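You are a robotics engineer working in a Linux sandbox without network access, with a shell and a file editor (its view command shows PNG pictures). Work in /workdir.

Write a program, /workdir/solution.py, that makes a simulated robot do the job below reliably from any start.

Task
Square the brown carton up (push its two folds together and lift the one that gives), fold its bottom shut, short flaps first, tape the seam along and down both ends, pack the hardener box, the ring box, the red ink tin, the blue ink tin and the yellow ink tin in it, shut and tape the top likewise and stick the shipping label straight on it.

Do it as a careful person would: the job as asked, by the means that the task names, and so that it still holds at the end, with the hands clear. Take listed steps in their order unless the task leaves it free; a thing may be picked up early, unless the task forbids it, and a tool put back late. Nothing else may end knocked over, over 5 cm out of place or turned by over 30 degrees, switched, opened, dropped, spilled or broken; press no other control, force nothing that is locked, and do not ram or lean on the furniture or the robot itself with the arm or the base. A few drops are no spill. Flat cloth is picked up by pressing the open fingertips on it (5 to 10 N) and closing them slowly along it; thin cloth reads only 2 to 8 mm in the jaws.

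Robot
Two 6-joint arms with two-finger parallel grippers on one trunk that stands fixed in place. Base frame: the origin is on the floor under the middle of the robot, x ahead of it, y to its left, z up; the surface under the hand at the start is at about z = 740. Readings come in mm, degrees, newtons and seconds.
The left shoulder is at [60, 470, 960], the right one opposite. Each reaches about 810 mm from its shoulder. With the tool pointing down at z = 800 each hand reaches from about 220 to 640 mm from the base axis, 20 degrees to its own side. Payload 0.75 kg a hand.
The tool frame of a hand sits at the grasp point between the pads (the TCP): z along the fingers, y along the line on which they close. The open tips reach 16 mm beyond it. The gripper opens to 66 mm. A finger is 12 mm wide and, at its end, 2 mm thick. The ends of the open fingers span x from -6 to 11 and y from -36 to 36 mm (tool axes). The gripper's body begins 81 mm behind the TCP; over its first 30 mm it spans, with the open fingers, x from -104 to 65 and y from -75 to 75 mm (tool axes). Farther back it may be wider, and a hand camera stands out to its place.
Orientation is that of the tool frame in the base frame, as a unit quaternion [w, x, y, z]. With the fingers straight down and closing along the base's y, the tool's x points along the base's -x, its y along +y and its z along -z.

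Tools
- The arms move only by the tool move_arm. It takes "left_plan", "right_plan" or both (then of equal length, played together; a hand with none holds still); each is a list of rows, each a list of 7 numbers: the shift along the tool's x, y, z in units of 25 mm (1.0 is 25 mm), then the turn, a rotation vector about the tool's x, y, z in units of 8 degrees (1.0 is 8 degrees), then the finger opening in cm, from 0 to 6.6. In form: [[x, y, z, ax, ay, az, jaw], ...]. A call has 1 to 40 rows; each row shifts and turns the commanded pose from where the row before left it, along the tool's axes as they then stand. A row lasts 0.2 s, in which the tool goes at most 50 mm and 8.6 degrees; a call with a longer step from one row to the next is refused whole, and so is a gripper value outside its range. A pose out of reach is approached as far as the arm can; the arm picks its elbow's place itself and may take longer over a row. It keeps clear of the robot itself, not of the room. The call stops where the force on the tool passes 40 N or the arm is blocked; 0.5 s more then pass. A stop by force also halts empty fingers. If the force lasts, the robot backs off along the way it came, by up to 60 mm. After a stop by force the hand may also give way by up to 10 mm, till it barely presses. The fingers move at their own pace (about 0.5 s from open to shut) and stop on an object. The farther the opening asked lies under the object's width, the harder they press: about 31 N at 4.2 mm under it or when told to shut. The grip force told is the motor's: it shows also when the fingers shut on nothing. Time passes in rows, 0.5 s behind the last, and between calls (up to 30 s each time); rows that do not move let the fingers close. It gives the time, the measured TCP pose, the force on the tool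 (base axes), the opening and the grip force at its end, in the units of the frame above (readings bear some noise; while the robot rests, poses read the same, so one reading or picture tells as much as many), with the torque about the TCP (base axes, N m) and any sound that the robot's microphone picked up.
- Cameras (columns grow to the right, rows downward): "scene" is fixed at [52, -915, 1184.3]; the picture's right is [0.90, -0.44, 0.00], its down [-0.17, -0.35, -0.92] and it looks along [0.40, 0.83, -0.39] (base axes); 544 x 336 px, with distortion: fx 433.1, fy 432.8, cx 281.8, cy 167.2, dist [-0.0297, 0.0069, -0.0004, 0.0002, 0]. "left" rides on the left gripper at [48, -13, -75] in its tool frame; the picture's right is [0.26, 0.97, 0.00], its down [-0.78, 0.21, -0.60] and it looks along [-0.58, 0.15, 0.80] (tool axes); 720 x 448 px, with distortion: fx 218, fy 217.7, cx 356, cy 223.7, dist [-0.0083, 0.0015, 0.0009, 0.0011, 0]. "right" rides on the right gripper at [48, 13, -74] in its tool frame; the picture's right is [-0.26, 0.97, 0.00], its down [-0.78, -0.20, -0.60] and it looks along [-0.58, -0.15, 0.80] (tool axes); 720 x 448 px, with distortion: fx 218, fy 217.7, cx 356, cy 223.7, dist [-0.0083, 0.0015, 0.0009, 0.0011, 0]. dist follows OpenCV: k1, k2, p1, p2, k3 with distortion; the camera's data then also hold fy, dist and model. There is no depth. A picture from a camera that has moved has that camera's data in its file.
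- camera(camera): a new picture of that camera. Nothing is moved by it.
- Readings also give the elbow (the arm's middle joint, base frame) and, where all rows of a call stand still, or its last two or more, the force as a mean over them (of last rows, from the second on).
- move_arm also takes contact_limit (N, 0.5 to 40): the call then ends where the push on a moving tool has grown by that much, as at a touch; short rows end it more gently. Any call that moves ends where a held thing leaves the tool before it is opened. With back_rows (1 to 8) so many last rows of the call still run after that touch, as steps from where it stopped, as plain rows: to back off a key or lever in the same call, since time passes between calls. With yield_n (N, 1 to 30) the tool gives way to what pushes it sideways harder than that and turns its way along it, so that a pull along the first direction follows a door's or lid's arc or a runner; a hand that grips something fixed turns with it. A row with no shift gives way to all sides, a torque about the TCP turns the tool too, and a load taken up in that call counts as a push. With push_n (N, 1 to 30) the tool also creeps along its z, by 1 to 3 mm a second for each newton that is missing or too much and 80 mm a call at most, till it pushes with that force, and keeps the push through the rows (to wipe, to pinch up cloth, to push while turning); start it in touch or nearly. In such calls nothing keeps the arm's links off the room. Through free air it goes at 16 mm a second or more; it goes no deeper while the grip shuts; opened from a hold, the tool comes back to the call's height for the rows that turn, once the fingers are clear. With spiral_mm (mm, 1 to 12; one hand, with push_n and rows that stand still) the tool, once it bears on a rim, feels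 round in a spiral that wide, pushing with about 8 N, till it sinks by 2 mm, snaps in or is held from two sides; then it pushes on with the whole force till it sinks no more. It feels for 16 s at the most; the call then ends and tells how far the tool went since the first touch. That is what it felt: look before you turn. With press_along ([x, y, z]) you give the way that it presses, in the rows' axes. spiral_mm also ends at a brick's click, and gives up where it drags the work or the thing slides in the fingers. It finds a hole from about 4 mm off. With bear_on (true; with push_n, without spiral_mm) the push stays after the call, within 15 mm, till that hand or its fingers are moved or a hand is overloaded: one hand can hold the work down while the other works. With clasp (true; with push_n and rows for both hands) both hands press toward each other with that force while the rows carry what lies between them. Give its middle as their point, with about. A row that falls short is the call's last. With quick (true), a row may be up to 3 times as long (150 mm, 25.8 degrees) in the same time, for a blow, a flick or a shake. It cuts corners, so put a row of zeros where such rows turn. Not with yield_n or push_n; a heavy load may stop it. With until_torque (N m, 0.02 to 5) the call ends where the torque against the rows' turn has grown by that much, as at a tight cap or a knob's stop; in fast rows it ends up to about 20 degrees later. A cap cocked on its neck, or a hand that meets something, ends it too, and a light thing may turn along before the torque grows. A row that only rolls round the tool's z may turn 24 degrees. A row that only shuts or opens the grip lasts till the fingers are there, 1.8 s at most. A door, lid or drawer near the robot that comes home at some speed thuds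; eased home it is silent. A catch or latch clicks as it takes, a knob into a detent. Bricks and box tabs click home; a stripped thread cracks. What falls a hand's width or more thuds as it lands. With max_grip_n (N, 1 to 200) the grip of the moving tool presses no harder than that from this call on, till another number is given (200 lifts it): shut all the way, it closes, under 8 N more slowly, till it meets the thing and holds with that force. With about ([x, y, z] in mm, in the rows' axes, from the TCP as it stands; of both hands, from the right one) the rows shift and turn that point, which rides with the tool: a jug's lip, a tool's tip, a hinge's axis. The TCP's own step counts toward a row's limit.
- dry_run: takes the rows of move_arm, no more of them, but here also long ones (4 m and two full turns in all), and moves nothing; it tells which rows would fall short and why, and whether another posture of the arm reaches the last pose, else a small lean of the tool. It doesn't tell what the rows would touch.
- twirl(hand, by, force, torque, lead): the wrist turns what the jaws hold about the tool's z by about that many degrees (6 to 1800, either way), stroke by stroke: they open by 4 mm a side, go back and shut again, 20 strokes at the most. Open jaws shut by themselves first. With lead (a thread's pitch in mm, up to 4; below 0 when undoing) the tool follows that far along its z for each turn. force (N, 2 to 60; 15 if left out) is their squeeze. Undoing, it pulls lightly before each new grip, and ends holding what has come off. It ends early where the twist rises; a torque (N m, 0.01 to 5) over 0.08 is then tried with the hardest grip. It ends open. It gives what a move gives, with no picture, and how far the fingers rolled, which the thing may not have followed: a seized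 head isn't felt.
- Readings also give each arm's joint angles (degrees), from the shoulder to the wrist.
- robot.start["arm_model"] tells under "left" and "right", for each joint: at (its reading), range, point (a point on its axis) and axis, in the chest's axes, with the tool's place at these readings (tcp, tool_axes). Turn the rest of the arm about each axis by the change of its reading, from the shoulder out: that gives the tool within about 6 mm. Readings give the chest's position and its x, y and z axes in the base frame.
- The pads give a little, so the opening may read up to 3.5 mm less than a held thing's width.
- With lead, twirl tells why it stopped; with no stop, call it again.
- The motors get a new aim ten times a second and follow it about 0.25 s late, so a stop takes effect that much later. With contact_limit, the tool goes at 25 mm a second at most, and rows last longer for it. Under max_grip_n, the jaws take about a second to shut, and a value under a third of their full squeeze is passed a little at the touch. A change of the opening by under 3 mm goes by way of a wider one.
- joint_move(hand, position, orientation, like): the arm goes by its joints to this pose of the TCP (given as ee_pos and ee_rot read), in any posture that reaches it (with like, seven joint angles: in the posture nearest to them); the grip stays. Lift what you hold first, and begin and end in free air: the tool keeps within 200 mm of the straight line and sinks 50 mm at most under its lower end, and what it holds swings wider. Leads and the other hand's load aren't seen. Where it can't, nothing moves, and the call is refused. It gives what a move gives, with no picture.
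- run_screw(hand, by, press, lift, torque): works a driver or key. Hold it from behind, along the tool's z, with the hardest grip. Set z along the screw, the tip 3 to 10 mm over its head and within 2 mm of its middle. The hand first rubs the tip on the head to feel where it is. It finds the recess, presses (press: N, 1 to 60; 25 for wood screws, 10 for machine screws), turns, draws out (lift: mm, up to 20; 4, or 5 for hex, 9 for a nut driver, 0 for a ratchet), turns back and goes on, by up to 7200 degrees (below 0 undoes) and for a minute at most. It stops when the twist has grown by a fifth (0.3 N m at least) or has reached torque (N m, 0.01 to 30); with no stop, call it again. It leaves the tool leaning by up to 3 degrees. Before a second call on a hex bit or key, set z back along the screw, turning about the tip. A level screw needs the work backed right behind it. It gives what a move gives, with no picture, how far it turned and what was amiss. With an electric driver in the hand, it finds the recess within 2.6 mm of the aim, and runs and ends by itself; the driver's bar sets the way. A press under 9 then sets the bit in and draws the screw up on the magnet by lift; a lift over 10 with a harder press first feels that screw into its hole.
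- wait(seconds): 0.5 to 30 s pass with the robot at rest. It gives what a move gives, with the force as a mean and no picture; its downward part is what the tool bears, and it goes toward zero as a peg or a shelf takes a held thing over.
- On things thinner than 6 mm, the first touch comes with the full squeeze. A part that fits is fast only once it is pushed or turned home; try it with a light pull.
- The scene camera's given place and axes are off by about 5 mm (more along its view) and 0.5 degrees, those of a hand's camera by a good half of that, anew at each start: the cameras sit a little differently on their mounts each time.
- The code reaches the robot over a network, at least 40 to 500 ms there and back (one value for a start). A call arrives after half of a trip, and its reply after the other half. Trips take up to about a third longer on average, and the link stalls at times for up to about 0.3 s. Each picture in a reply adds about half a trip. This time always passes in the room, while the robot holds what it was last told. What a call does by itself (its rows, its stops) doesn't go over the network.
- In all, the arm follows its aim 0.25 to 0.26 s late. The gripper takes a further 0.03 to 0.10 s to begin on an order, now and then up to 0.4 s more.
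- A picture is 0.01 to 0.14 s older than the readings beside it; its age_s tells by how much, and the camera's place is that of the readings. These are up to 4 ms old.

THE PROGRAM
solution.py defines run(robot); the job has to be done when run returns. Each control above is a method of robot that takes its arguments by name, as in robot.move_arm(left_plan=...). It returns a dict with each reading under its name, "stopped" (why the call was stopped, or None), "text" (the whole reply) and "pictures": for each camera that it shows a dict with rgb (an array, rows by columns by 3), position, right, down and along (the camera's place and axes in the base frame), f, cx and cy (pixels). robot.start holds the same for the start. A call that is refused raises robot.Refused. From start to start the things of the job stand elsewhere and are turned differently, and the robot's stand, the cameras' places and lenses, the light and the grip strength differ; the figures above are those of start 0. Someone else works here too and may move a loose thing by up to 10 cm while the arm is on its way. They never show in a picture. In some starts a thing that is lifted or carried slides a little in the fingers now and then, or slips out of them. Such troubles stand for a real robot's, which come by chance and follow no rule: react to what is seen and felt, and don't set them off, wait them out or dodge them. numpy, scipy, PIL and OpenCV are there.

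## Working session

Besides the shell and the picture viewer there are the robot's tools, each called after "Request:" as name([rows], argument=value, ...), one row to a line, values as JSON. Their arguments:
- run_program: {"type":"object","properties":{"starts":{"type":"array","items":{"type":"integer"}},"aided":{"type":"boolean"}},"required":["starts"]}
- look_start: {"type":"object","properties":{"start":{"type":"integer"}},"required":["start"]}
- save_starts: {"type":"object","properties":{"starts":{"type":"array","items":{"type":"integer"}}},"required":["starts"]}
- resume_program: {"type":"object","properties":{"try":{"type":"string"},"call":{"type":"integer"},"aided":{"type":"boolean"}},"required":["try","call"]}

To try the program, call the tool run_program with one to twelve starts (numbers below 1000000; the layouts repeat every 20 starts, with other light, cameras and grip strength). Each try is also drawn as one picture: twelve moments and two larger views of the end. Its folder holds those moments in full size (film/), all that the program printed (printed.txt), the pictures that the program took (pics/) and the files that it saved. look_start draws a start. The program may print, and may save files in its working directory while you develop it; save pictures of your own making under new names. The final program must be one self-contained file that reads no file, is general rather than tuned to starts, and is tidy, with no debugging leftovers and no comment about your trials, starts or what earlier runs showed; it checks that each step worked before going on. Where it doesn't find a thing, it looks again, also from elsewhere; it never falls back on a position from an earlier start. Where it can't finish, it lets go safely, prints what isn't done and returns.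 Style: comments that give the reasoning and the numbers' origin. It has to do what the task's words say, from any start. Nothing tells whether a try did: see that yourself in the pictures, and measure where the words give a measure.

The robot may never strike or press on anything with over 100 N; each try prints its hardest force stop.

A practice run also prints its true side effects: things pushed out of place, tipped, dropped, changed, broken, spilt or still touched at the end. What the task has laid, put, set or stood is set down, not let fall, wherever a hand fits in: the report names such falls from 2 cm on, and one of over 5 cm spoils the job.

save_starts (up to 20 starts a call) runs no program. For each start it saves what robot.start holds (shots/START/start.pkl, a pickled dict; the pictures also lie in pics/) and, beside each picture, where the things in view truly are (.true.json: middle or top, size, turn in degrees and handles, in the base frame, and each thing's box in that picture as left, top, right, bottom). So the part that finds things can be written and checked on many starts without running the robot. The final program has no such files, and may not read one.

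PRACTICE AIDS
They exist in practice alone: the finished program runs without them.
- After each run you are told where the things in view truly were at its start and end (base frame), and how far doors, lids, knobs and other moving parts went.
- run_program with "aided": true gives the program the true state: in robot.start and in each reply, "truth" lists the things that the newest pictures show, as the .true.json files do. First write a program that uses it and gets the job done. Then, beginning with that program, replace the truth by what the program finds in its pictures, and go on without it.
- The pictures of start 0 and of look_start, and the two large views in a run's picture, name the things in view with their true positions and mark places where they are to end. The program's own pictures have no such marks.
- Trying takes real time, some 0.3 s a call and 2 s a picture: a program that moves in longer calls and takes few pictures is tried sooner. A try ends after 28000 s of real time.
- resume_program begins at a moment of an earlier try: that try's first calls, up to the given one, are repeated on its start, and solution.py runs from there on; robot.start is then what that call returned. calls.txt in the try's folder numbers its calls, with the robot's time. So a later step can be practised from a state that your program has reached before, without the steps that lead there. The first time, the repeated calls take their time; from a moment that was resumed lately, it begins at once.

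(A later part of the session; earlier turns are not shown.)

```bash
cd /workdir && cat src/a_geom.py src/b_robot.py
```

```text
import copy
import re
from contextlib import suppress
from itertools import product

import cv2
import numpy as np
from scipy.optimize import least_squares
from scipy.spatial.transform import Rotation

# ----------------------------------------------------------------------------------------------
# Geometry. Lengths are in mm, angles in degrees, in the robot's base frame unless said otherwise.
# ----------------------------------------------------------------------------------------------

X, Y, Z = np.eye(3)
TABLE = 740.0


def vec(*numbers):
    return np.array(numbers, float)


def unit(v):
    v = np.asarray(v, float)
    return v / np.linalg.norm(v)


def rot(axis, degrees):
    return Rotation.from_rotvec(unit(axis) * np.radians(degrees)).as_matrix()


def rotvec(R):
    return np.degrees(Rotation.from_matrix(R).as_rotvec())


def from_rotvec(degrees):
    return Rotation.from_rotvec(np.radians(degrees)).as_matrix()


def cos(degrees):
    return np.cos(np.radians(degrees))


def sin(degrees):
    return np.sin(np.radians(degrees))


def atan2(y, x):
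    return np.degrees(np.arctan2(y, x))


def rot_x(a):
    c, s = cos(a), sin(a)
    return np.array([[1, 0, 0], [0, c, -s], [0, s, c]])


def rot_y(a):
    c, s = cos(a), sin(a)
    return np.array([[c, 0, s], [0, 1, 0], [-s, 0, c]])


def rot_z(a):
    c, s = cos(a), sin(a)
    return np.array([[c, -s, 0], [s, c, 0], [0, 0, 1]])


def wrap(degrees, period=360.0):
    return (degrees + period / 2) % period - period / 2


def heading(degrees):
    return vec(cos(degrees), sin(degrees), 0)


def axes(z, x):
    """The orientation whose z is `z` and whose x lies as near to `x` as it can."""
    z = unit(z)
    x = unit(np.asarray(x, float) - z * np.dot(x, z))
    return np.column_stack([x, np.cross(z, x), z])


class Pose:
    """A rigid frame: position p and rotation matrix R."""

    def __init__(self, p=(0, 0, 0), R=np.eye(3)):
        self.p = np.array(p, float)
        self.R = np.array(R, float)

    def __matmul__(self, other):
        if isinstance(other, Pose):
            return Pose(self.p + self.R @ other.p, self.R @ other.R)
        return np.asarray(other, float) @ self.R.T + self.p

    def inv(self):
        return Pose(-self.R.T @ self.p, self.R.T)

    def moved(self, shift):
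        return Pose(self.p + shift, self.R)

    def ahead(self, mm):
        """Shifted along its own z: for a tool, along the fingers."""
        return Pose(self.p + mm * self.R[:, 2], self.R)

    def turned(self, R, about=None):
        about = self.p if about is None else about
        return Pose(about + R @ (self.p - about), R @ self.R)

    def toward(self, other, part):
        return Pose(self.p + part * (other.p - self.p),
                    self.R @ from_rotvec(part * rotvec(self.R.T @ other.R)))

    @property
    def yaw(self):
        return atan2(self.R[1, 0], self.R[0, 0])


# Link lengths and joint ranges, as robot.start["arm_model"] gives them (its third joint is rigid).
UPPER_ARM = vec(59.55, 0, 300)
FOREARM = 300.0
HAND = 199.8
JOINT_MIN = vec(-175, -104, 2, -175, -105, -175)
JOINT_MAX = vec(175, 70, 178, 175, 126, 175)
SHOULDER = {"left": vec(60, 470, 960), "right": vec(60, -470, 960)}
MIRROR = {"left": -1.0, "right": 1.0}


def chain(side, q):
    """Tool pose, and a point on each joint's axis with that axis, at joint angles q."""
    s = MIRROR[side]
    R0 = rot_z(s * q[0])
    R1 = R0 @ rot_y(q[1])
    R2 = R1 @ rot_y(q[2])
    R3 = R2 @ rot_z(s * q[3])
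    R5 = R3 @ rot_y(q[4]) @ rot_z(s * q[5])
    elbow = SHOULDER[side] + R1 @ UPPER_ARM
    wrist = elbow + FOREARM * R2[:, 2]
    points = np.array([SHOULDER[side], SHOULDER[side], elbow, wrist, wrist, wrist])
    joint_axes = np.array([s * Z, R0[:, 1], R0[:, 1], s * R2[:, 2], R3[:, 1], s * R5[:, 2]])
    return Pose(wrist + HAND * R5[:, 2], R5), points, joint_axes


def forward(side, q):
    return chain(side, q)[0]


def jacobian(side, q):
    """Rows: the TCP's velocity (m) and spin per radian of each joint."""
    tool, points, joint_axes = chain(side, q)
    return np.vstack([np.cross(joint_axes, (tool.p - points) / 1000).T, joint_axes.T])


def inverse(side, pose, near=None):
    """Joint angles for a tool pose, elbow up. Of the two wrist postures it gives the one nearest
    to `near`, or the one with the wrist bent forward. Out of reach, the arm is stretched."""
    s = MIRROR[side]
    w = pose.p - HAND * pose.R[:, 2] - SHOULDER[side]
    bearing = atan2(w[1], w[0])
    upper, offset = np.linalg.norm(UPPER_ARM), atan2(UPPER_ARM[0], UPPER_ARM[2])
    bend = np.degrees(np.arccos(np.clip(
        (w @ w - upper ** 2 - FOREARM ** 2) / (2 * upper * FOREARM), -1, 1)))
    lean = atan2(np.hypot(w[0], w[1]), w[2]) - atan2(FOREARM * sin(bend), upper + FOREARM * cos(bend))
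    arm = [s * bearing, lean - offset, bend + offset]
    M = (rot_z(bearing) @ rot_y(lean + bend)).T @ pose.R
    roll, pitch = atan2(M[1, 2], M[0, 2]), atan2(np.hypot(M[0, 2], M[1, 2]), M[2, 2])
    spin = atan2(M[2, 1], -M[2, 0])
    postures = [vec(*arm, s * roll, pitch, s * spin),
                vec(*arm, wrap(s * roll + 180), -pitch, wrap(s * spin + 180))]
    if near is None:
        return postures[0]
    return min(postures, key=lambda q: np.abs(wrap(q - near)).sum())


def joint_margin(q):
    """Degrees to the nearest joint limit; the elbow's is where the arm is stretched (11.2)."""
    return min((q - JOINT_MIN).min(), (JOINT_MAX - q).min(), q[2] - 12.0)


# ----------------------------------------------------------------------------------------------
# The arms
# ----------------------------------------------------------------------------------------------

SIDES = ("left", "right")
OPEN = 66.0
TIP = 16.0                      # the fingertips lie this far beyond the TCP
HEEL, TOE = vec(-3.5, 0, TIP), vec(8, 0, TIP)       # their two corners

# A joint stops short of its command by its friction (degrees, from command minus reading in slow
# free moves); the two lifting joints also hang a little below it.
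FRICTION = vec(0.22, 0.6, 0.52, 0.15, 0.12, 0.35)
DROOP = vec(0, -0.2, -0.1, 0, 0, 0)
# Degrees that a joint gives per N m (command minus reading against the force, pushing on things).
COMPLIANCE = vec(0.75, 0.28, 0.25, 0.55, 0.33, 3.0)


class Trouble(Exception):
    """A step could not be done."""


class Slipped(Trouble):
    """A thing has left the hand."""

    def __init__(self, thing):
        super().__init__(f"the {thing.name} slipped out of the hand")


def gravity_torques(side, q):
    """N m about each joint from the weight of three links of about 0.8 kg."""
    tool, points, joint_axes = chain(side, q)
    shoulder, elbow, wrist = points[1:4]
    middles = [(1, shoulder + 0.72 * (elbow - shoulder)), (2, elbow + 0.62 * (wrist - elbow)),
               (5, wrist + 0.5 * (tool.p - wrist))]
    torques = np.zeros(6)
    for last, middle in middles:
        about = (np.cross((middle - points) / 1000, -8.0 * Z) * joint_axes).sum(1)
        torques[:last + 1] += about[:last + 1]
    return torques


def camera_pose(picture):
    return Pose(picture["position"], axes(picture["along"], picture["right"]))


class Arm:
    """One arm. `pose` and `goal` are where the tool truly is and is meant to be; `aim` is the
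    pose that the robot has been commanded, which leads the goal by the friction and by `bias`."""

    def __init__(self, side, reply):
        self.side = side
        self.offsets = np.zeros(6)          # true joint angle minus reading
        self.sag = np.zeros(6)              # the same, per N m of the arm's weight
        self.base = Pose()                  # how the whole arm is off its given place
        self.bias = np.zeros(6)
        self.lead = np.zeros(6)
        self.touch_point = TIP * Z          # where the tool touches the work (tool frame)
        self.load, self.load_point = 0.0, np.zeros(3)
        self.held = None                    # balls round what the hand holds (tool frame)
        self.jaw = OPEN
        self.read(reply)
        self.restart()
        self.eye = self.aim.inv() @ camera_pose(reply["pictures"][side])

    def read(self, reply):
        """The tool's pose reads steadier than the joint angles, so these only pick the posture."""
        s = self.side
        tool = Pose(reply[s + "_ee_pos"], Rotation.from_quat(np.roll(reply[s + "_ee_rot"], -1)).as_matrix())
        angles = np.delete(np.array(reply[s + "_joint angles"], float), 2)
        off = forward(s, angles)
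        twist = np.r_[np.degrees(tool.p - off.p) / 1000, rotvec(tool.R @ off.R.T)]
        self.q = angles + np.linalg.pinv(jacobian(s, angles), 0.01) @ twist
        self.force = np.array(reply.get(s + "_mean force", reply[s + "_wrist_force"]), float)
        self.width = reply[s + "_width"]

    def restart(self):
        """After a stop the robot takes the measured pose as its command."""
        self.goal_q = self.q.copy()
        self.push = np.zeros(3)
        self.aim = forward(self.side, self.q)

    def error(self, q):
        return self.offsets + self.sag * gravity_torques(self.side, q)

    def true(self, q):
        return self.base @ forward(self.side, q + self.error(q))

    @property
    def pose(self):
        return self.true(self.q)

    @property
    def goal(self):
        return self.true(self.goal_q)

    def joints_for(self, pose, near=None):
        q = inverse(self.side, self.base.inv() @ pose, near)
        return q - self.error(q)

    def give(self, q, force, at):
        """How far the joints give when the tool's point `at` pushes with a force."""
        lever = forward(self.side, q).R @ at / 1000
        return COMPLIANCE * (jacobian(self.side, q).T @ np.r_[force, np.cross(lever, force)])

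    def shortfall(self):
        """What the touch point lacks of its goal (mm), and the push that would make up for it."""
        lack = self.goal @ self.touch_point - self.pose @ self.touch_point
        here = forward(self.side, self.q) @ self.touch_point
        yields = np.column_stack([forward(self.side, self.q + self.give(self.q, force, self.touch_point))
                                  @ self.touch_point - here for force in (X, Y, Z)])
        # The added 1 mm/N keeps the push small along a stretched arm, which hardly yields.
        return lack, np.linalg.solve(yields + np.eye(3), lack)

    def row_to(self, q, push):
        """The row that takes the command on to joint angles q, pushing with a force."""
        self.lead = np.clip(self.lead + 4 * (q - self.goal_q), -FRICTION, FRICTION)
        self.goal_q, self.push = q, push
        ahead = (self.lead + DROOP + self.bias + self.give(q, push, self.touch_point)
                 + self.give(q, self.load * Z, self.load_point))
        step = self.aim.inv() @ forward(self.side, q + ahead)
        step = Pose().toward(step, 1 / max(1, np.linalg.norm(step.p) / 49, np.linalg.norm(rotvec(step.R)) / 8.5))
        self.aim = self.aim @ step
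        return [*map(float, step.p / 25), *map(float, rotvec(step.R) / 8), self.jaw / 10]


class Press(Pose):
    """A goal at which the tool also pushes with a force (N, base axes)."""

    def __init__(self, pose, force):
        super().__init__(pose.p, pose.R)
        self.force = np.array(force, float)


class Swing:
    """A goal that is reached by turning the joints evenly, not along a straight line."""

    def __init__(self, pose, near=None):
        self.pose, self.near = pose, near


class Rig:
    def __init__(self, robot):
        self.robot = robot
        self.arms = {side: Arm(side, robot.start) for side in SIDES}
        self.left, self.right = self.arms["left"], self.arms["right"]
        self.mounts = {camera: Pose() for camera in (*SIDES, "scene")}      # true pose in the told one
        self.white = {camera: np.full(3, 200.0) for camera in self.mounts}  # the table's colour
        self.heard = ""

    def leg(self, arm, q, goal, count):
        """Joint angles of `count` rows from q to a goal."""
        parts = np.arange(1, count + 1) / count
        if isinstance(goal, Swing):
            goal = arm.joints_for(goal.pose, goal.near)
        if not isinstance(goal, Pose):
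            return [q + part * (goal - q) for part in parts]
        start, track = arm.true(q), []
        for part in parts:
            q = arm.joints_for(start.toward(goal, part), q)
            track.append(q)
        return track

    def move(self, left=None, right=None, step=36.0, turn=6.5, **options):
        """Take one or both hands through their goals together, by at most `step` mm and `turn`
        degrees a row (the rest up to the robot's 50 mm and 8.6 degrees is for the friction lead).
        Gives the reason if the robot stopped on the way."""
        ways = {self.arms[s]: w if isinstance(w, list) else [w]
                for s, w in zip(SIDES, (left, right)) if w is not None}
        tracks = {arm: [(arm.goal_q, arm.push)] for arm in ways}
        for k in range(max(map(len, ways.values()))):
            goals = {arm: way[min(k, len(way) - 1)] for arm, way in ways.items()}
            pushes = {arm: getattr(goal, "force", np.zeros(3)) for arm, goal in goals.items()}
            count = int(1 + max(np.linalg.norm(pushes[arm] - tracks[arm][-1][1]) for arm in ways) // 5)
            while True:
                legs = {arm: self.leg(arm, tracks[arm][-1][0], goals[arm], count) for arm in ways}
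                excess = 0.0
                for arm, leg in legs.items():
                    poses = [forward(arm.side, q) for q in [tracks[arm][-1][0]] + leg]
                    for a, b in zip(poses, poses[1:]):
                        excess = max(excess, np.linalg.norm(b.p - a.p) / step,
                                     np.linalg.norm(rotvec(a.R.T @ b.R)) / turn)
                if excess <= 1.02:
                    break
                count = max(count + 1, int(count * excess))
            for arm, leg in legs.items():
                tracks[arm] += zip(leg, np.linspace(tracks[arm][-1][1], pushes[arm], count + 1)[1:])
        for arm, track in tracks.items():
            worst = min((q for q, _ in track[1:]), key=joint_margin)
            if joint_margin(worst) < 0.5:
                raise Trouble(f"the {arm.side} arm does not reach {forward(arm.side, worst).p.round()} ({worst.round()})")
        first = 1
        while first < len(track):
            stopped = self.send({arm: track[first:first + 40] for arm, track in tracks.items()}, options)
            if not stopped:
                first += 40
            elif "left the tool" in stopped and all(arm.held is None for arm in tracks):
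                # The robot also stops when a flap gives way between the jaws.
                first += int(re.search(r"row (\d+)", stopped)[1])
            else:
                return stopped
        return None

    def work(self, limit=8.0, within=5.0, step=10.0, **ways):
        """Like move, against work that resists: the arms yield by up to 7 mm a newton, so after
        each goal they push harder, by `limit` N at most, toward what they lack of it."""
        extra = {side: np.zeros(3) for side in ways}
        for goals in zip(*ways.values()):
            for _ in range(3):
                self.move(step=step, **{side: Press(goal, getattr(goal, "force", 0) + extra[side])
                                        for side, goal in zip(ways, goals)})
                worst = 0.0
                for side in ways:
                    lack, push = self.arms[side].shortfall()
                    worst = max(worst, np.linalg.norm(lack))
                    extra[side] += 0.9 * push
                    extra[side] /= max(1, np.linalg.norm(extra[side]) / limit)
                note("work", (worst, *extra.values()))
                if worst < within:
                    break
        return worst

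    def send(self, tracks, options):
        before = {arm: (arm.aim, arm.goal_q, arm.push) for arm in tracks}
        plans = {arm.side + "_plan": [arm.row_to(*row) for row in track] for arm, track in tracks.items()}
        try:
            reply = self.robot.move_arm(**plans, **options)
        except self.robot.Refused as refusal:
            for arm in tracks:
                arm.aim, arm.goal_q, arm.push = before[arm]
            raise Trouble(f"a move was refused ({refusal})")
        for arm in self.arms.values():
            arm.read(reply)
        self.heard += str(reply.get("heard", ""))
        stopped = reply["stopped"] or ("out of reach" if "out of reach" in reply["text"] else None)
        if stopped:
            for arm in self.arms.values():
                arm.restart()
        return stopped

    def by_joints(self, arm, q):
        aim = forward(arm.side, q)
        try:
            arm.read(self.robot.joint_move(hand=arm.side, position=aim.p.tolist(), like=np.insert(q, 2, 0).tolist(),
                                           orientation=np.roll(Rotation.from_matrix(aim.R).as_quat(), 1).tolist()))
        except self.robot.Refused as refusal:
            raise Trouble(f"a move was refused ({refusal})")
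        arm.aim, arm.goal_q = aim, q

    def stay(self, arm, rows=1, **options):
        return self.send({arm: [(arm.goal_q, arm.push)] * rows}, options)

    def settle(self, *arms, within=2.0, tries=2):
        """In free air: make up for what the joints still lack of their goal."""
        for _ in range(tries):
            off = [arm for arm in arms if np.linalg.norm(arm.pose.p - arm.goal.p) > within
                   or np.abs(arm.q - arm.goal_q).max() > 0.4 * within]
            if not off:
                return
            tracks = {}
            for arm in off:
                lack = arm.goal_q - arm.q
                arm.bias += 0.6 * np.clip(lack, -4, 4)
                tracks[arm] = [(arm.q + lack / 2, arm.push), (arm.goal_q, arm.push)]
                arm.goal_q = arm.q
            self.send(tracks, {})

    def grip(self, arm, opening, **options):
        arm.jaw = opening
        self.stay(arm, **options)
        return arm.width

    def look(self, camera):
        return View(self, camera, self.robot.camera(camera=camera)["pictures"][camera])
```

```bash
cd /workdir && cat src/c_view.py src/e_carton.py src/h_survey.py
```

```text
# ----------------------------------------------------------------------------------------------
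# Pictures
# ----------------------------------------------------------------------------------------------

# A finger as its hand's camera sees it: z, half width and thickness of some sections. The rail
# that carries the fingers covers the picture from this part of its height on.
FINGER = [(17, 8, 3), (-10, 16, 13), (-28, 22, 22), (-40, 26, 29), (-52, 28, 32), (-76, 20, 34)]
RAIL_ROW = 0.9
SPHERE = np.array([unit((x, y, z)) for x in (-1, 0, 1) for y in (-1, 0, 1) for z in (-1, 0, 1) if x or y or z])

# Paints once the table is white: hue, its tolerance, least and greatest saturation, least and
# greatest brightness (the table's is 1). The limits lie midway between a thing and its ground.
PAINTS = {"card": (32, 9, 0.18, 0.55, 0.25, 9), "taped card": (32, 10, 0.18, 9, 0.14, 9),
          "tape": (30, 12, 0.55, 9, 0.05, 9), "orange": (20, 8, 0.42, 9, 0.2, 9),
          "red": (356, 13, 0.22, 9, 0.2, 9), "yellow": (50, 10, 0.25, 9, 0.4, 9),
          "blue": (224, 16, 0.18, 9, 0.18, 9), "bright blue": (224, 16, 0.27, 9, 0.62, 9),
          "green": (145, 30, 0.25, 9, 0.12, 9),
          "dark": (0, 999, -9, 0.45, -9, 0.62), "light": (0, 999, -9, 0.15, 0.6, 9)}


def ramp(x, middle, width):
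    return np.clip((x - middle) / width + 0.5, 0, 1)


class View:
    """One picture with its lens and the pose of its camera (x right, y down, z along)."""

    def __init__(self, rig, camera, picture):
        self.rgb = np.ascontiguousarray(picture["rgb"])
        self.height, self.width = self.rgb.shape[:2]
        self.focal = vec(picture["f"], picture.get("fy", picture["f"]))
        self.centre = vec(picture["cx"], picture["cy"])
        self.dist = np.array(picture.get("dist", np.zeros(5)), float)
        self.told = camera_pose(picture)
        self.rig, self.camera = rig, camera
        self.arm = rig.arms.get(camera)
        if self.arm:
            self.q = self.arm.q
            self.crept = forward(camera, self.q).inv() @ self.told @ self.arm.eye.inv()     # since its reading
        self.place()
        self.free = self.uncovered()
        self.paints = {}

    def paint(self, name):
        """How surely each pixel shows a paint, from 0 to 1."""
        if name not in self.paints:
            hue, tolerance, pale, deep, dark, bright = PAINTS[name]
            rgb = cv2.GaussianBlur(np.float32(self.rgb / self.rig.white[self.camera]), (0, 0), 0.6)
            h, s, v = cv2.split(cv2.cvtColor(rgb, cv2.COLOR_RGB2HSV))
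            self.paints[name] = np.minimum.reduce([
                ramp(np.abs(wrap(h - hue)), tolerance, -5), ramp(s, pale, 0.16), ramp(s, deep, -0.1),
                ramp(v, dark, 0.15), ramp(v, bright, -0.15)])
        return self.paints[name]

    def place(self):
        """Put the camera where the calibration, as it now stands, has it."""
        if self.arm:
            self.tool = self.arm.true(self.q) @ self.crept
            self.pose = self.tool @ self.arm.eye @ self.rig.mounts[self.camera]
        else:
            self.pose = self.told @ self.rig.mounts[self.camera]

    def uncovered(self):
        """1 where no part of the robot is in the way."""
        free = np.ones((self.height, self.width), np.float32)
        for arm in self.rig.arms.values():
            if arm is self.arm:
                free[int(RAIL_ROW * self.height):] = 0
                for side in (-1, 1):
                    self.fill(free, self.tool @ [(x, side * (arm.width / 2 + y), z) for z, half, thick in FINGER
                                                 for x in (-half, half) for y in (-1, thick)], 0)
                continue
            for ball in arm_balls(arm.side, arm.q + arm.offsets, arm.width):
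                if (ball[:3] - self.pose.p) @ self.pose.R[:, 2] > 2 * ball[3]:
                    self.fill(free, ball[:3] + (ball[3] + 8) * SPHERE, 0)
        return free

    def fill(self, image, points, value, scale=1.0):
        """Paint the outline of a convex body into an image of `scale` times the picture's size."""
        pixels = self.project(points)
        pixels = (pixels[pixels[:, 0] > -9e3] + 0.5) * scale - 0.5
        if len(pixels) > 2:
            cv2.fillConvexPoly(image, cv2.convexHull(np.int32(np.round(pixels * 16))), value, shift=4)

    def project(self, points, pose=None):
        """Pixels of base-frame points. Points behind the camera land far outside the picture."""
        c = (pose or self.pose).inv() @ np.asarray(points, float)
        xy = np.clip(c[..., :2] / np.maximum(c[..., 2:], 1e-3), -20, 20)
        x, y = xy[..., 0], xy[..., 1]
        k1, k2, p1, p2, k3 = self.dist
        r2 = np.minimum(x * x + y * y, 5.0)
        gain = 1 + r2 * (k1 + r2 * (k2 + r2 * k3))
        bent = np.stack([x * gain + 2 * p1 * x * y + p2 * (r2 + 2 * x * x),
                         y * gain + p1 * (r2 + 2 * y * y) + 2 * p2 * x * y], -1)
        return np.where(c[..., 2:] > 1, bent * self.focal + self.centre, -1e4)

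    def rays(self, pixels, pose=None):
        K = np.array([[self.focal[0], 0, self.centre[0]], [0, self.focal[1], self.centre[1]], [0, 0, 1]])
        xy = cv2.undistortPoints(np.asarray(pixels, float).reshape(-1, 1, 2), K, self.dist)[:, 0]
        return np.column_stack([xy, np.ones(len(xy))]) @ (pose or self.pose).R.T

    def on_plane(self, pixels, point, normal=Z, pose=None):
        """Where the rays through pixels meet a plane."""
        rays, eye = self.rays(pixels, pose), (pose or self.pose).p
        return eye + rays * ((point - eye) @ normal / (rays @ normal))[:, None]

    def at_height(self, pixels, z, pose=None):
        return self.on_plane(pixels, z * Z, Z, pose)

    def inside(self, pixels, margin=2):
        return ((pixels[..., 0] >= margin) & (pixels[..., 0] < self.width - 1 - margin)
                & (pixels[..., 1] >= margin) & (pixels[..., 1] < self.height - 1 - margin))


def sample(image, pixels):
    """The image's values at pixels (any shape x 2), interpolated."""
    flat = np.asarray(pixels, np.float32).reshape(-1, 2)
    parts = [cv2.remap(image, flat[i:i + 30000, None], None, cv2.INTER_LINEAR,
                       borderMode=cv2.BORDER_REPLICATE) for i in range(0, len(flat), 30000)]
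    return np.concatenate(parts).reshape(pixels.shape[:-1] + image.shape[2:])


# ----------------------------------------------------------------------------------------------
# The carton, squared up
# ----------------------------------------------------------------------------------------------

BOARD = 3.5
HALF_LENGTH, HALF_WIDTH = 113.5, 83.5       # to the walls' outer faces
SHORT_HINGE, LONG_HINGE = 46.5, 50.5        # from the middle to the flaps' creases
HALF_HEIGHT = LONG_HINGE + BOARD / 2        # to the outer face of a shut end
FLAP = 80.0
ENDS, FLANKS = (0, 1), (2, 3)               # its walls, facing +x, -x, +y and -y
END_OF = {"left": 1, "right": 0}            # the walls on each hand's side
FLANK_OF = {"left": 2, "right": 3}


class Carton:
    """Its frame sits in its middle, x along its length and z toward the end that is worked on.
    The angles of that end's flaps are `upper` (0 open, 90 shut); `shear` turns the end walls."""

    name = "carton"

    def __init__(self, pose, upper=(0, 0, 0, 0), lower=(0, 0, 0, 0), shear=0.0):
        self.pose, self.upper, self.lower, self.shear = pose, np.array(upper, float), lower, shear

    def but(self, **changes):
        return Carton(**{**vars(self), **changes})

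    def wall(self, k):
        """A frame in the middle of a wall, x pointing outward."""
        if k in ENDS:
            inner_face = Pose((HALF_LENGTH - BOARD) * heading(180 * k), rot_z(180 * k + self.shear))
        else:
            inner_face = Pose((HALF_WIDTH - BOARD) * heading(180 * k + 90 + self.shear), rot_z(180 * k + 90))
        return self.pose @ inner_face @ Pose(BOARD / 2 * X)

    def flap(self, k, angle, upper=True):
        """A frame in the middle of a flap's crease: x out of its outer face, z toward its edge."""
        hinge = SHORT_HINGE if k in ENDS else LONG_HINGE
        return self.wall(k) @ Pose(R=rot_x(0 if upper else 180)) @ Pose(hinge * Z, rot_y(-angle))

    def wall_block(self, k):
        half, high = (HALF_WIDTH - 2, SHORT_HINGE) if k in ENDS else (HALF_LENGTH - 2, LONG_HINGE)
        return block(self.wall(k), (-BOARD / 2, BOARD / 2), (-half, half), (-high, high))

    def flap_block(self, k, upper=True):
        half = 76.5 if k in ENDS else 106.5
        frame = self.flap(k, (self.upper if upper else self.lower)[k], upper)
        return block(frame, (-BOARD / 2, BOARD / 2), (-half, half), (0, FLAP))

    @property
    def blocks(self):
        return [part for k in range(4) for part in (self.wall_block(k), self.flap_block(k), self.flap_block(k, False))]

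    @property
    def rim(self):
        return [part for k in range(4) for part in (self.wall_block(k), self.flap_block(k))]

    @property
    def place(self):
        return vec(*self.pose.p[:2], self.pose.yaw)

    def at(self, x, y, yaw, tilt=np.eye(3), above=0.0):
        """The same carton at another place, with its lowest point on or above the table."""
        turned = self.but(pose=Pose((x, y, 0), rot_z(yaw) @ tilt))
        lowest = min(pose.p[2] - np.abs(pose.R[2]) @ half for pose, half in turned.blocks)
        return turned.but(pose=turned.pose.moved((TABLE + above - lowest) * Z))


def on_table(x, y, yaw, height=0.0):
    return Pose((x, y, TABLE + height), rot_z(yaw))


def lying(x, y, yaw, angle):
    """The carton on its front wall, whose middle is at x, y, with the end walls raised by an angle."""
    r = HALF_WIDTH - BOARD
    return Carton(on_table(x, y, yaw) @ Pose((r * cos(angle), 0, BOARD + r * sin(angle)), rot_x(90)), shear=angle - 90)


# ----------------------------------------------------------------------------------------------
# Survey and calibration
# ----------------------------------------------------------------------------------------------

# The ends of the open fingers as the hands' own cameras show them.
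FINGER_ENDS = [np.array([(x, side * (OPEN / 2 + y), z) for z, xs, ys in ((18.5, (-3, 7.1), (1, 2.5)), (-14, (-9.4, 15), (1, 12.3)))
                         for x in xs for y in ys]) for side in (-1, 1)]


def whiten(rig, views):
    """Take the light grey table as each camera's white."""
    spots = np.array([(x, y, TABLE) for x in range(320, 600, 10) for y in range(-700, 350, 10)])
    for camera in rig.white:
        colours = []
        for view in views:
            if view.camera == camera:
                pixels = view.project(spots)
                colours.append(sample(view.rgb, pixels)[view.inside(pixels) & (sample(view.free, pixels) > 0.99)])
        colours = np.vstack(colours)
        low, high = colours.min(1), colours.max(1)
        rig.white[camera] = np.median(colours[(low > 0.75 * high) & (low > 90) & (high < 250)], axis=0)


def portrait(views):
    """The fingers against a bright ground: each pixel at its brightest in the views of one hand."""
    view = copy.copy(views[0])
    view.rgb, view.paints = np.max([v.rgb for v in views], axis=0), {}
    view.free = np.ones_like(view.free)
    return view


def calibrate(rig, views, place):
    """Fit the errors of joints and camera mounts, with the flat carton's place, to its outline.
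    The spreads are the sizes that such errors are said to have."""
    joints, sag, base, mount = [1.2] * 3 + [2.5] * 3, [0.1, 0.15, 0.5, 0.3], [5, 5, 5, 0.3, 0.3], [2, 2, 3] + [0.2] * 3
    spread = [30, 30, 8] + 2 * (joints + sag + base + mount) + [5, 5, 10, 0.5, 0.5, 0.5]

    portraits = [portrait([view for view in views if view.camera == side]) for side in SIDES]

    def parts(numbers):
        _, left, right, scene = np.split(numbers, [3, 24, 45])
        for arm, own in ((rig.left, left), (rig.right, right)):
            arm.offsets, arm.sag = own[:6], np.r_[0, own[6:10], 0]
            arm.base = Pose(own[10:13]).turned(from_rotvec(np.r_[own[13:15], 0]), SHOULDER[arm.side])
            rig.mounts[arm.side] = Pose(own[15:18], from_rotvec(own[18:]))
        rig.mounts["scene"] = Pose(scene[:3], from_rotvec(scene[3:]))
        for view in views + portraits:
            view.place()
        return ([(views, "card", [on_table(*numbers[:3]) @ solid for solid in FLAT])]
                + [([view], "dark", [view.tool @ end for end in FINGER_ENDS]) for view in portraits])

    numbers, agreement = fit(parts, np.r_[place, np.zeros(48)], spread, [STAND_BLOCK],
                             reaches=(45, 30, 20, 12, 7, 4, 4))
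    parts(numbers)
    return numbers[:3], agreement


def table_corner(views):
    """A frame in the table's near left corner, x along its left edge."""
    plan = Plan(views, "light", TABLE, x=(60, 760), y=(-820, 800))
    light = plan.image > 0
    near = np.argmax(light.mean(1) > 0.3 * light.mean(1).max())
    left = np.argmax(np.cumsum((light[near:].mean(0) - 0.5) * (plan.points[0, :, 1] > 200)))
    # Tiles keep each piece of the outline ahead of the cameras.
    tiles = [slab((x, x + 100), (y - 100, y), (0, 0)) for x, y in [(x, 0) for x in range(100, 500, 100)]
             + [(0, y) for y in range(0, -1100, -100)]]
    numbers, _ = fit(lambda numbers: [(views, "light", [on_table(*numbers) @ tile for tile in tiles])],
                     [*plan.points[near, left, :2], 0], [20, 20, 2], [STAND_BLOCK], reaches=(25, 12, 6))
    return on_table(*numbers)


# Tool places (x, y, z) and attitudes from which the hands see the whole table. They differ in
# every joint, so that the calibration can tell the joints' errors apart.
SURVEY = {"left": [(250, 50, 1000, 15, 150, 180), (250, 300, 950, 60, 90, 150), (450, 250, 1050, 15, 330, 90),
                   (500, 250, 1000, 60, 60, 60), (250, -50, 900, 60, 60, 60), (400, 250, 1050, 30, 180, 0),
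                   (350, -50, 1000, 30, 180, 330), (250, 200, 1000, 60, 180, 330)],
          "right": [(500, -300, 950, 15, 180, 60), (450, -200, 1000, 45, 270, 150), (300, -150, 900, 45, 90, 270),
                    (350, -300, 950, 60, 150, 270), (200, -300, 1050, 45, 180, 0), (350, -650, 1100, 0, 0, 180),
                    (220, -580, 1000, 55, 240, 230), (350, -550, 1050, 45, 270, 150)]}
# Until they are found, low things may be anywhere and the leaflet anywhere at the back.
UNKNOWN = [block(Pose(), (0, 900), (-900, 900), (700, 830)), block(Pose(), (620, 900), (-600, 100), (700, 1020))]
SIGHT = rot_y(-8) @ Z       # the middle of the part of a hand's picture that the fingers leave free


class Bench:
    """What is where on the table."""

    def __init__(self, rig):
        self.rig = rig
        self.hardener = small_box("hardener box", "orange", 120, 36, 32)
        self.ring_box = small_box("ring box", "green", 75, 56, 24)
        self.tins = [ink_tin(paint) for paint in ("red", "blue", "yellow")]
        self.items = [self.ring_box, *self.tins, self.hardener]
        self.carton, self.gun, self.feeder, self.leaflet = flat_carton(), tape_gun(), label_feeder(), leaflet()
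        self.table = None
        self.false_alarm = False            # the last look took the carton for moved, and a better one did not
        self.gun_home = None                # where the gun lay
        self.gun_grip = None                # the tool in the held gun's frame
        self.gun_shift = np.zeros(3)        # how far the loaded hand is off its reading
        self.in_hand = self.item_grasp = None       # the item in the left hand, and the tool in its frame
        self.packed = []

    def blocks(self, *without):
        things = [self.carton, self.gun, self.feeder, self.leaflet, *self.items]
        return [part for thing in things if thing.pose and thing not in (*without, *self.packed, self.in_hand) for part in thing.blocks]

    def inset(self, point):
        """How far a point lies inside the table's near and left edges."""
        x, y, _ = self.table.inv() @ point
        return min(x, -y)

    def survey(self):
        rig, views = self.rig, []
        for places in zip(*SURVEY.values()):
            travel(rig, UNKNOWN, **{side: Pose(place[:3], attitude(*place[3:])) for side, place in zip(SIDES, places)})
            views += [rig.look(side) for side in SIDES]
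        views.append(rig.look("scene"))
        whiten(rig, views)
        place, _ = Plan(views, "card", TABLE + 10).match(FLAT, self.carton.yaws)
        place, agreement = calibrate(rig, views, place)
        note("calibration", (agreement,))
        if agreement < 0.75:
            raise Trouble("the flat carton was not seen clearly")
        self.carton.pose, self.table = on_table(*place), table_corner(views)
        # The gun and the red tin share a colour, as do the leaflet's pictures and the carton.
        left, right, back = dict(y=(-250, 560)), dict(x=(130, 850), y=(-850, -250)), dict(x=(place[0] + 170, 950))
        for thing, area in [(self.leaflet, back), (self.feeder, left), (self.gun, right), *[(i, left) for i in self.items]]:
            thing.pose, agreement = thing.sought(views, **area)
            if agreement < 0.35:
                self.find(thing, **area)

    def viewpoint(self, arm, target, azimuth, lean, distance, others=None):
        """Joint angles at which a hand's camera looks at a point, from about the given side."""
        options, blocks = [], self.blocks()
        for swerve, tilt, spin, nearer in product((0, -30, 30, -60, 60), (0, -15, 15), range(0, 360, 90), (0, 60)):
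            R = attitude(lean + tilt, azimuth + swerve, azimuth + swerve + spin)
            pose = touching(target - (distance - nearer) * R @ SIGHT, R, arm.eye.p)
            room, q = ease(arm, [pose], blocks, held=arm.held, others=others)
            cost = (abs(swerve) + 2 * abs(tilt) + nearer / 2 + spin % 180 / 3 + np.abs(q - arm.q).max() / 5) / 20
            options.append((min(room, 20) - cost, q))
        return best(options, "look", -10)[0]

    def view_from(self, arm, target, azimuth, lean, distance):
        others = balls_of(self.rig.right if arm is self.rig.left else self.rig.left)
        travel(self.rig, self.blocks(), **{arm.side: self.viewpoint(arm, target, azimuth, lean, distance, others)})
        return self.rig.look(arm.side)

    def find(self, thing, **area):
        """Look for a thing from several sides, round where it was last seen."""
        middle = thing.blocks[0][0].p
        arm = self.rig.left if middle[1] > -50 else self.rig.right
        area = area or dict(x=(middle[0] - 220, middle[0] + 220), y=(middle[1] - 300, middle[1] + 300))
        views = []
        for swerve in (0, 70, -70):
            views.append(self.view_from(arm, middle, homeward(arm, middle) + swerve, 30, 380))
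            pose, agreement = thing.sought(views, self.blocks(thing), **area)
            if agreement > 0.4:
                thing.pose = pose
                return
        raise Trouble(f"the {thing.name} was not found")

    def stayed(self, thing, views, within=8.0):
        """Bring a thing's pose up to date from close by. False if it is not where it was."""
        before = thing.pose
        pose, agreement = thing.fitted(views, before, self.blocks(thing))
        note(thing.name, (agreement, pose.p - before.p))
        if agreement < 0.4:
            self.find(thing)
            return False
        thing.pose = pose
        return np.linalg.norm(pose.p - before.p) < within and abs(wrap(pose.yaw - before.yaw)) < within

    def views_round(self, target, swerves=(0, 40), lean=40, distance=400):
        """Pictures of a point from all three cameras, the hands' so far round from their shoulders."""
        rig = self.rig
        left = self.viewpoint(rig.left, target, homeward(rig.left, target) + swerves[0], lean, distance)
        right = self.viewpoint(rig.right, target, homeward(rig.right, target) + swerves[1], lean, distance,
                               balls_of(rig.left, left))
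        travel(rig, self.blocks(), left=left, right=right)
        for arm in rig.arms.values():
            if arm.held is None and arm.jaw < OPEN:
                rig.grip(arm, OPEN)
        return [rig.look(camera) for camera in rig.mounts]

    def sight_carton(self, model, starts, spread, views=()):
        """Find the numbers, near one of the starts, for which model(numbers) is the carton as it
        now stands. Unless the given views show that, the hands go and look."""
        def solids(numbers):
            return [corners(part) for part in model(numbers).blocks]

        self.carton = model(starts[0])
        blocks = [STAND_BLOCK, *self.blocks(self.carton)]
        for swerves in (None, (0, 40), (-40, 80))[not views:]:
            if swerves:
                views = [*views, *self.views_round(self.carton.pose.p, swerves)]
            for rough, start in product((False, True), starts):
                guess = cover_best(views, "taped card", solids, start, 3 * np.array(spread)) if rough else start
                numbers, agreement = fit(lambda numbers: [(views, "taped card", solids(numbers))], guess, spread, blocks)
                note("carton", (agreement, numbers))
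                if agreement > 0.62:
                    self.carton = model(numbers)
                    return numbers
        raise Trouble("the carton does not stand as it should")

    def sight_standing(self, flaps=(3, 3, 3, 3), views=()):
        """Bring the standing carton up to date; `flaps` is how uncertain its upper flaps' angles are."""
        carton = self.carton

        def model(numbers):
            return carton.but(pose=Pose((*numbers[:2], carton.pose.p[2]), rot_z(numbers[2])),
                              shear=numbers[3], upper=numbers[4:])

        self.sight_carton(model, [[*carton.place, carton.shear, *carton.upper]], [20, 20, 8, 4, *flaps], views)
        tell("seen")
        return self.carton

    def carton_stayed(self, views=None):
        """A last look before the carton is touched, good to about 5 mm. False, with the carton
        found anew, if it is not where it was."""
        carton, views = self.carton, views or [self.rig.look(camera) for camera in self.rig.mounts]
        if isinstance(carton, Thing):
            return self.stayed(carton, views, within=13)

        def model(numbers):
            return carton.but(pose=carton.pose.moved([*numbers[:2], 0]).turned(rot_z(numbers[2])))

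        numbers, agreement = fit(lambda numbers: [(views, "taped card", [corners(part) for part in model(numbers).blocks])],
                                 np.zeros(3), [10, 10, 4], [STAND_BLOCK, *self.blocks(carton)], reaches=(15, 9, 5, 4))
        note("carton still", (agreement, numbers))
        if agreement > 0.45 and np.linalg.norm(numbers * (1, 1, 2)) < 8 or self.false_alarm:
            self.false_alarm = False
            return True
        self.false_alarm = np.linalg.norm(self.sight_carton(model, [np.zeros(3)], [30, 30, 8])) < 6
        return False
```

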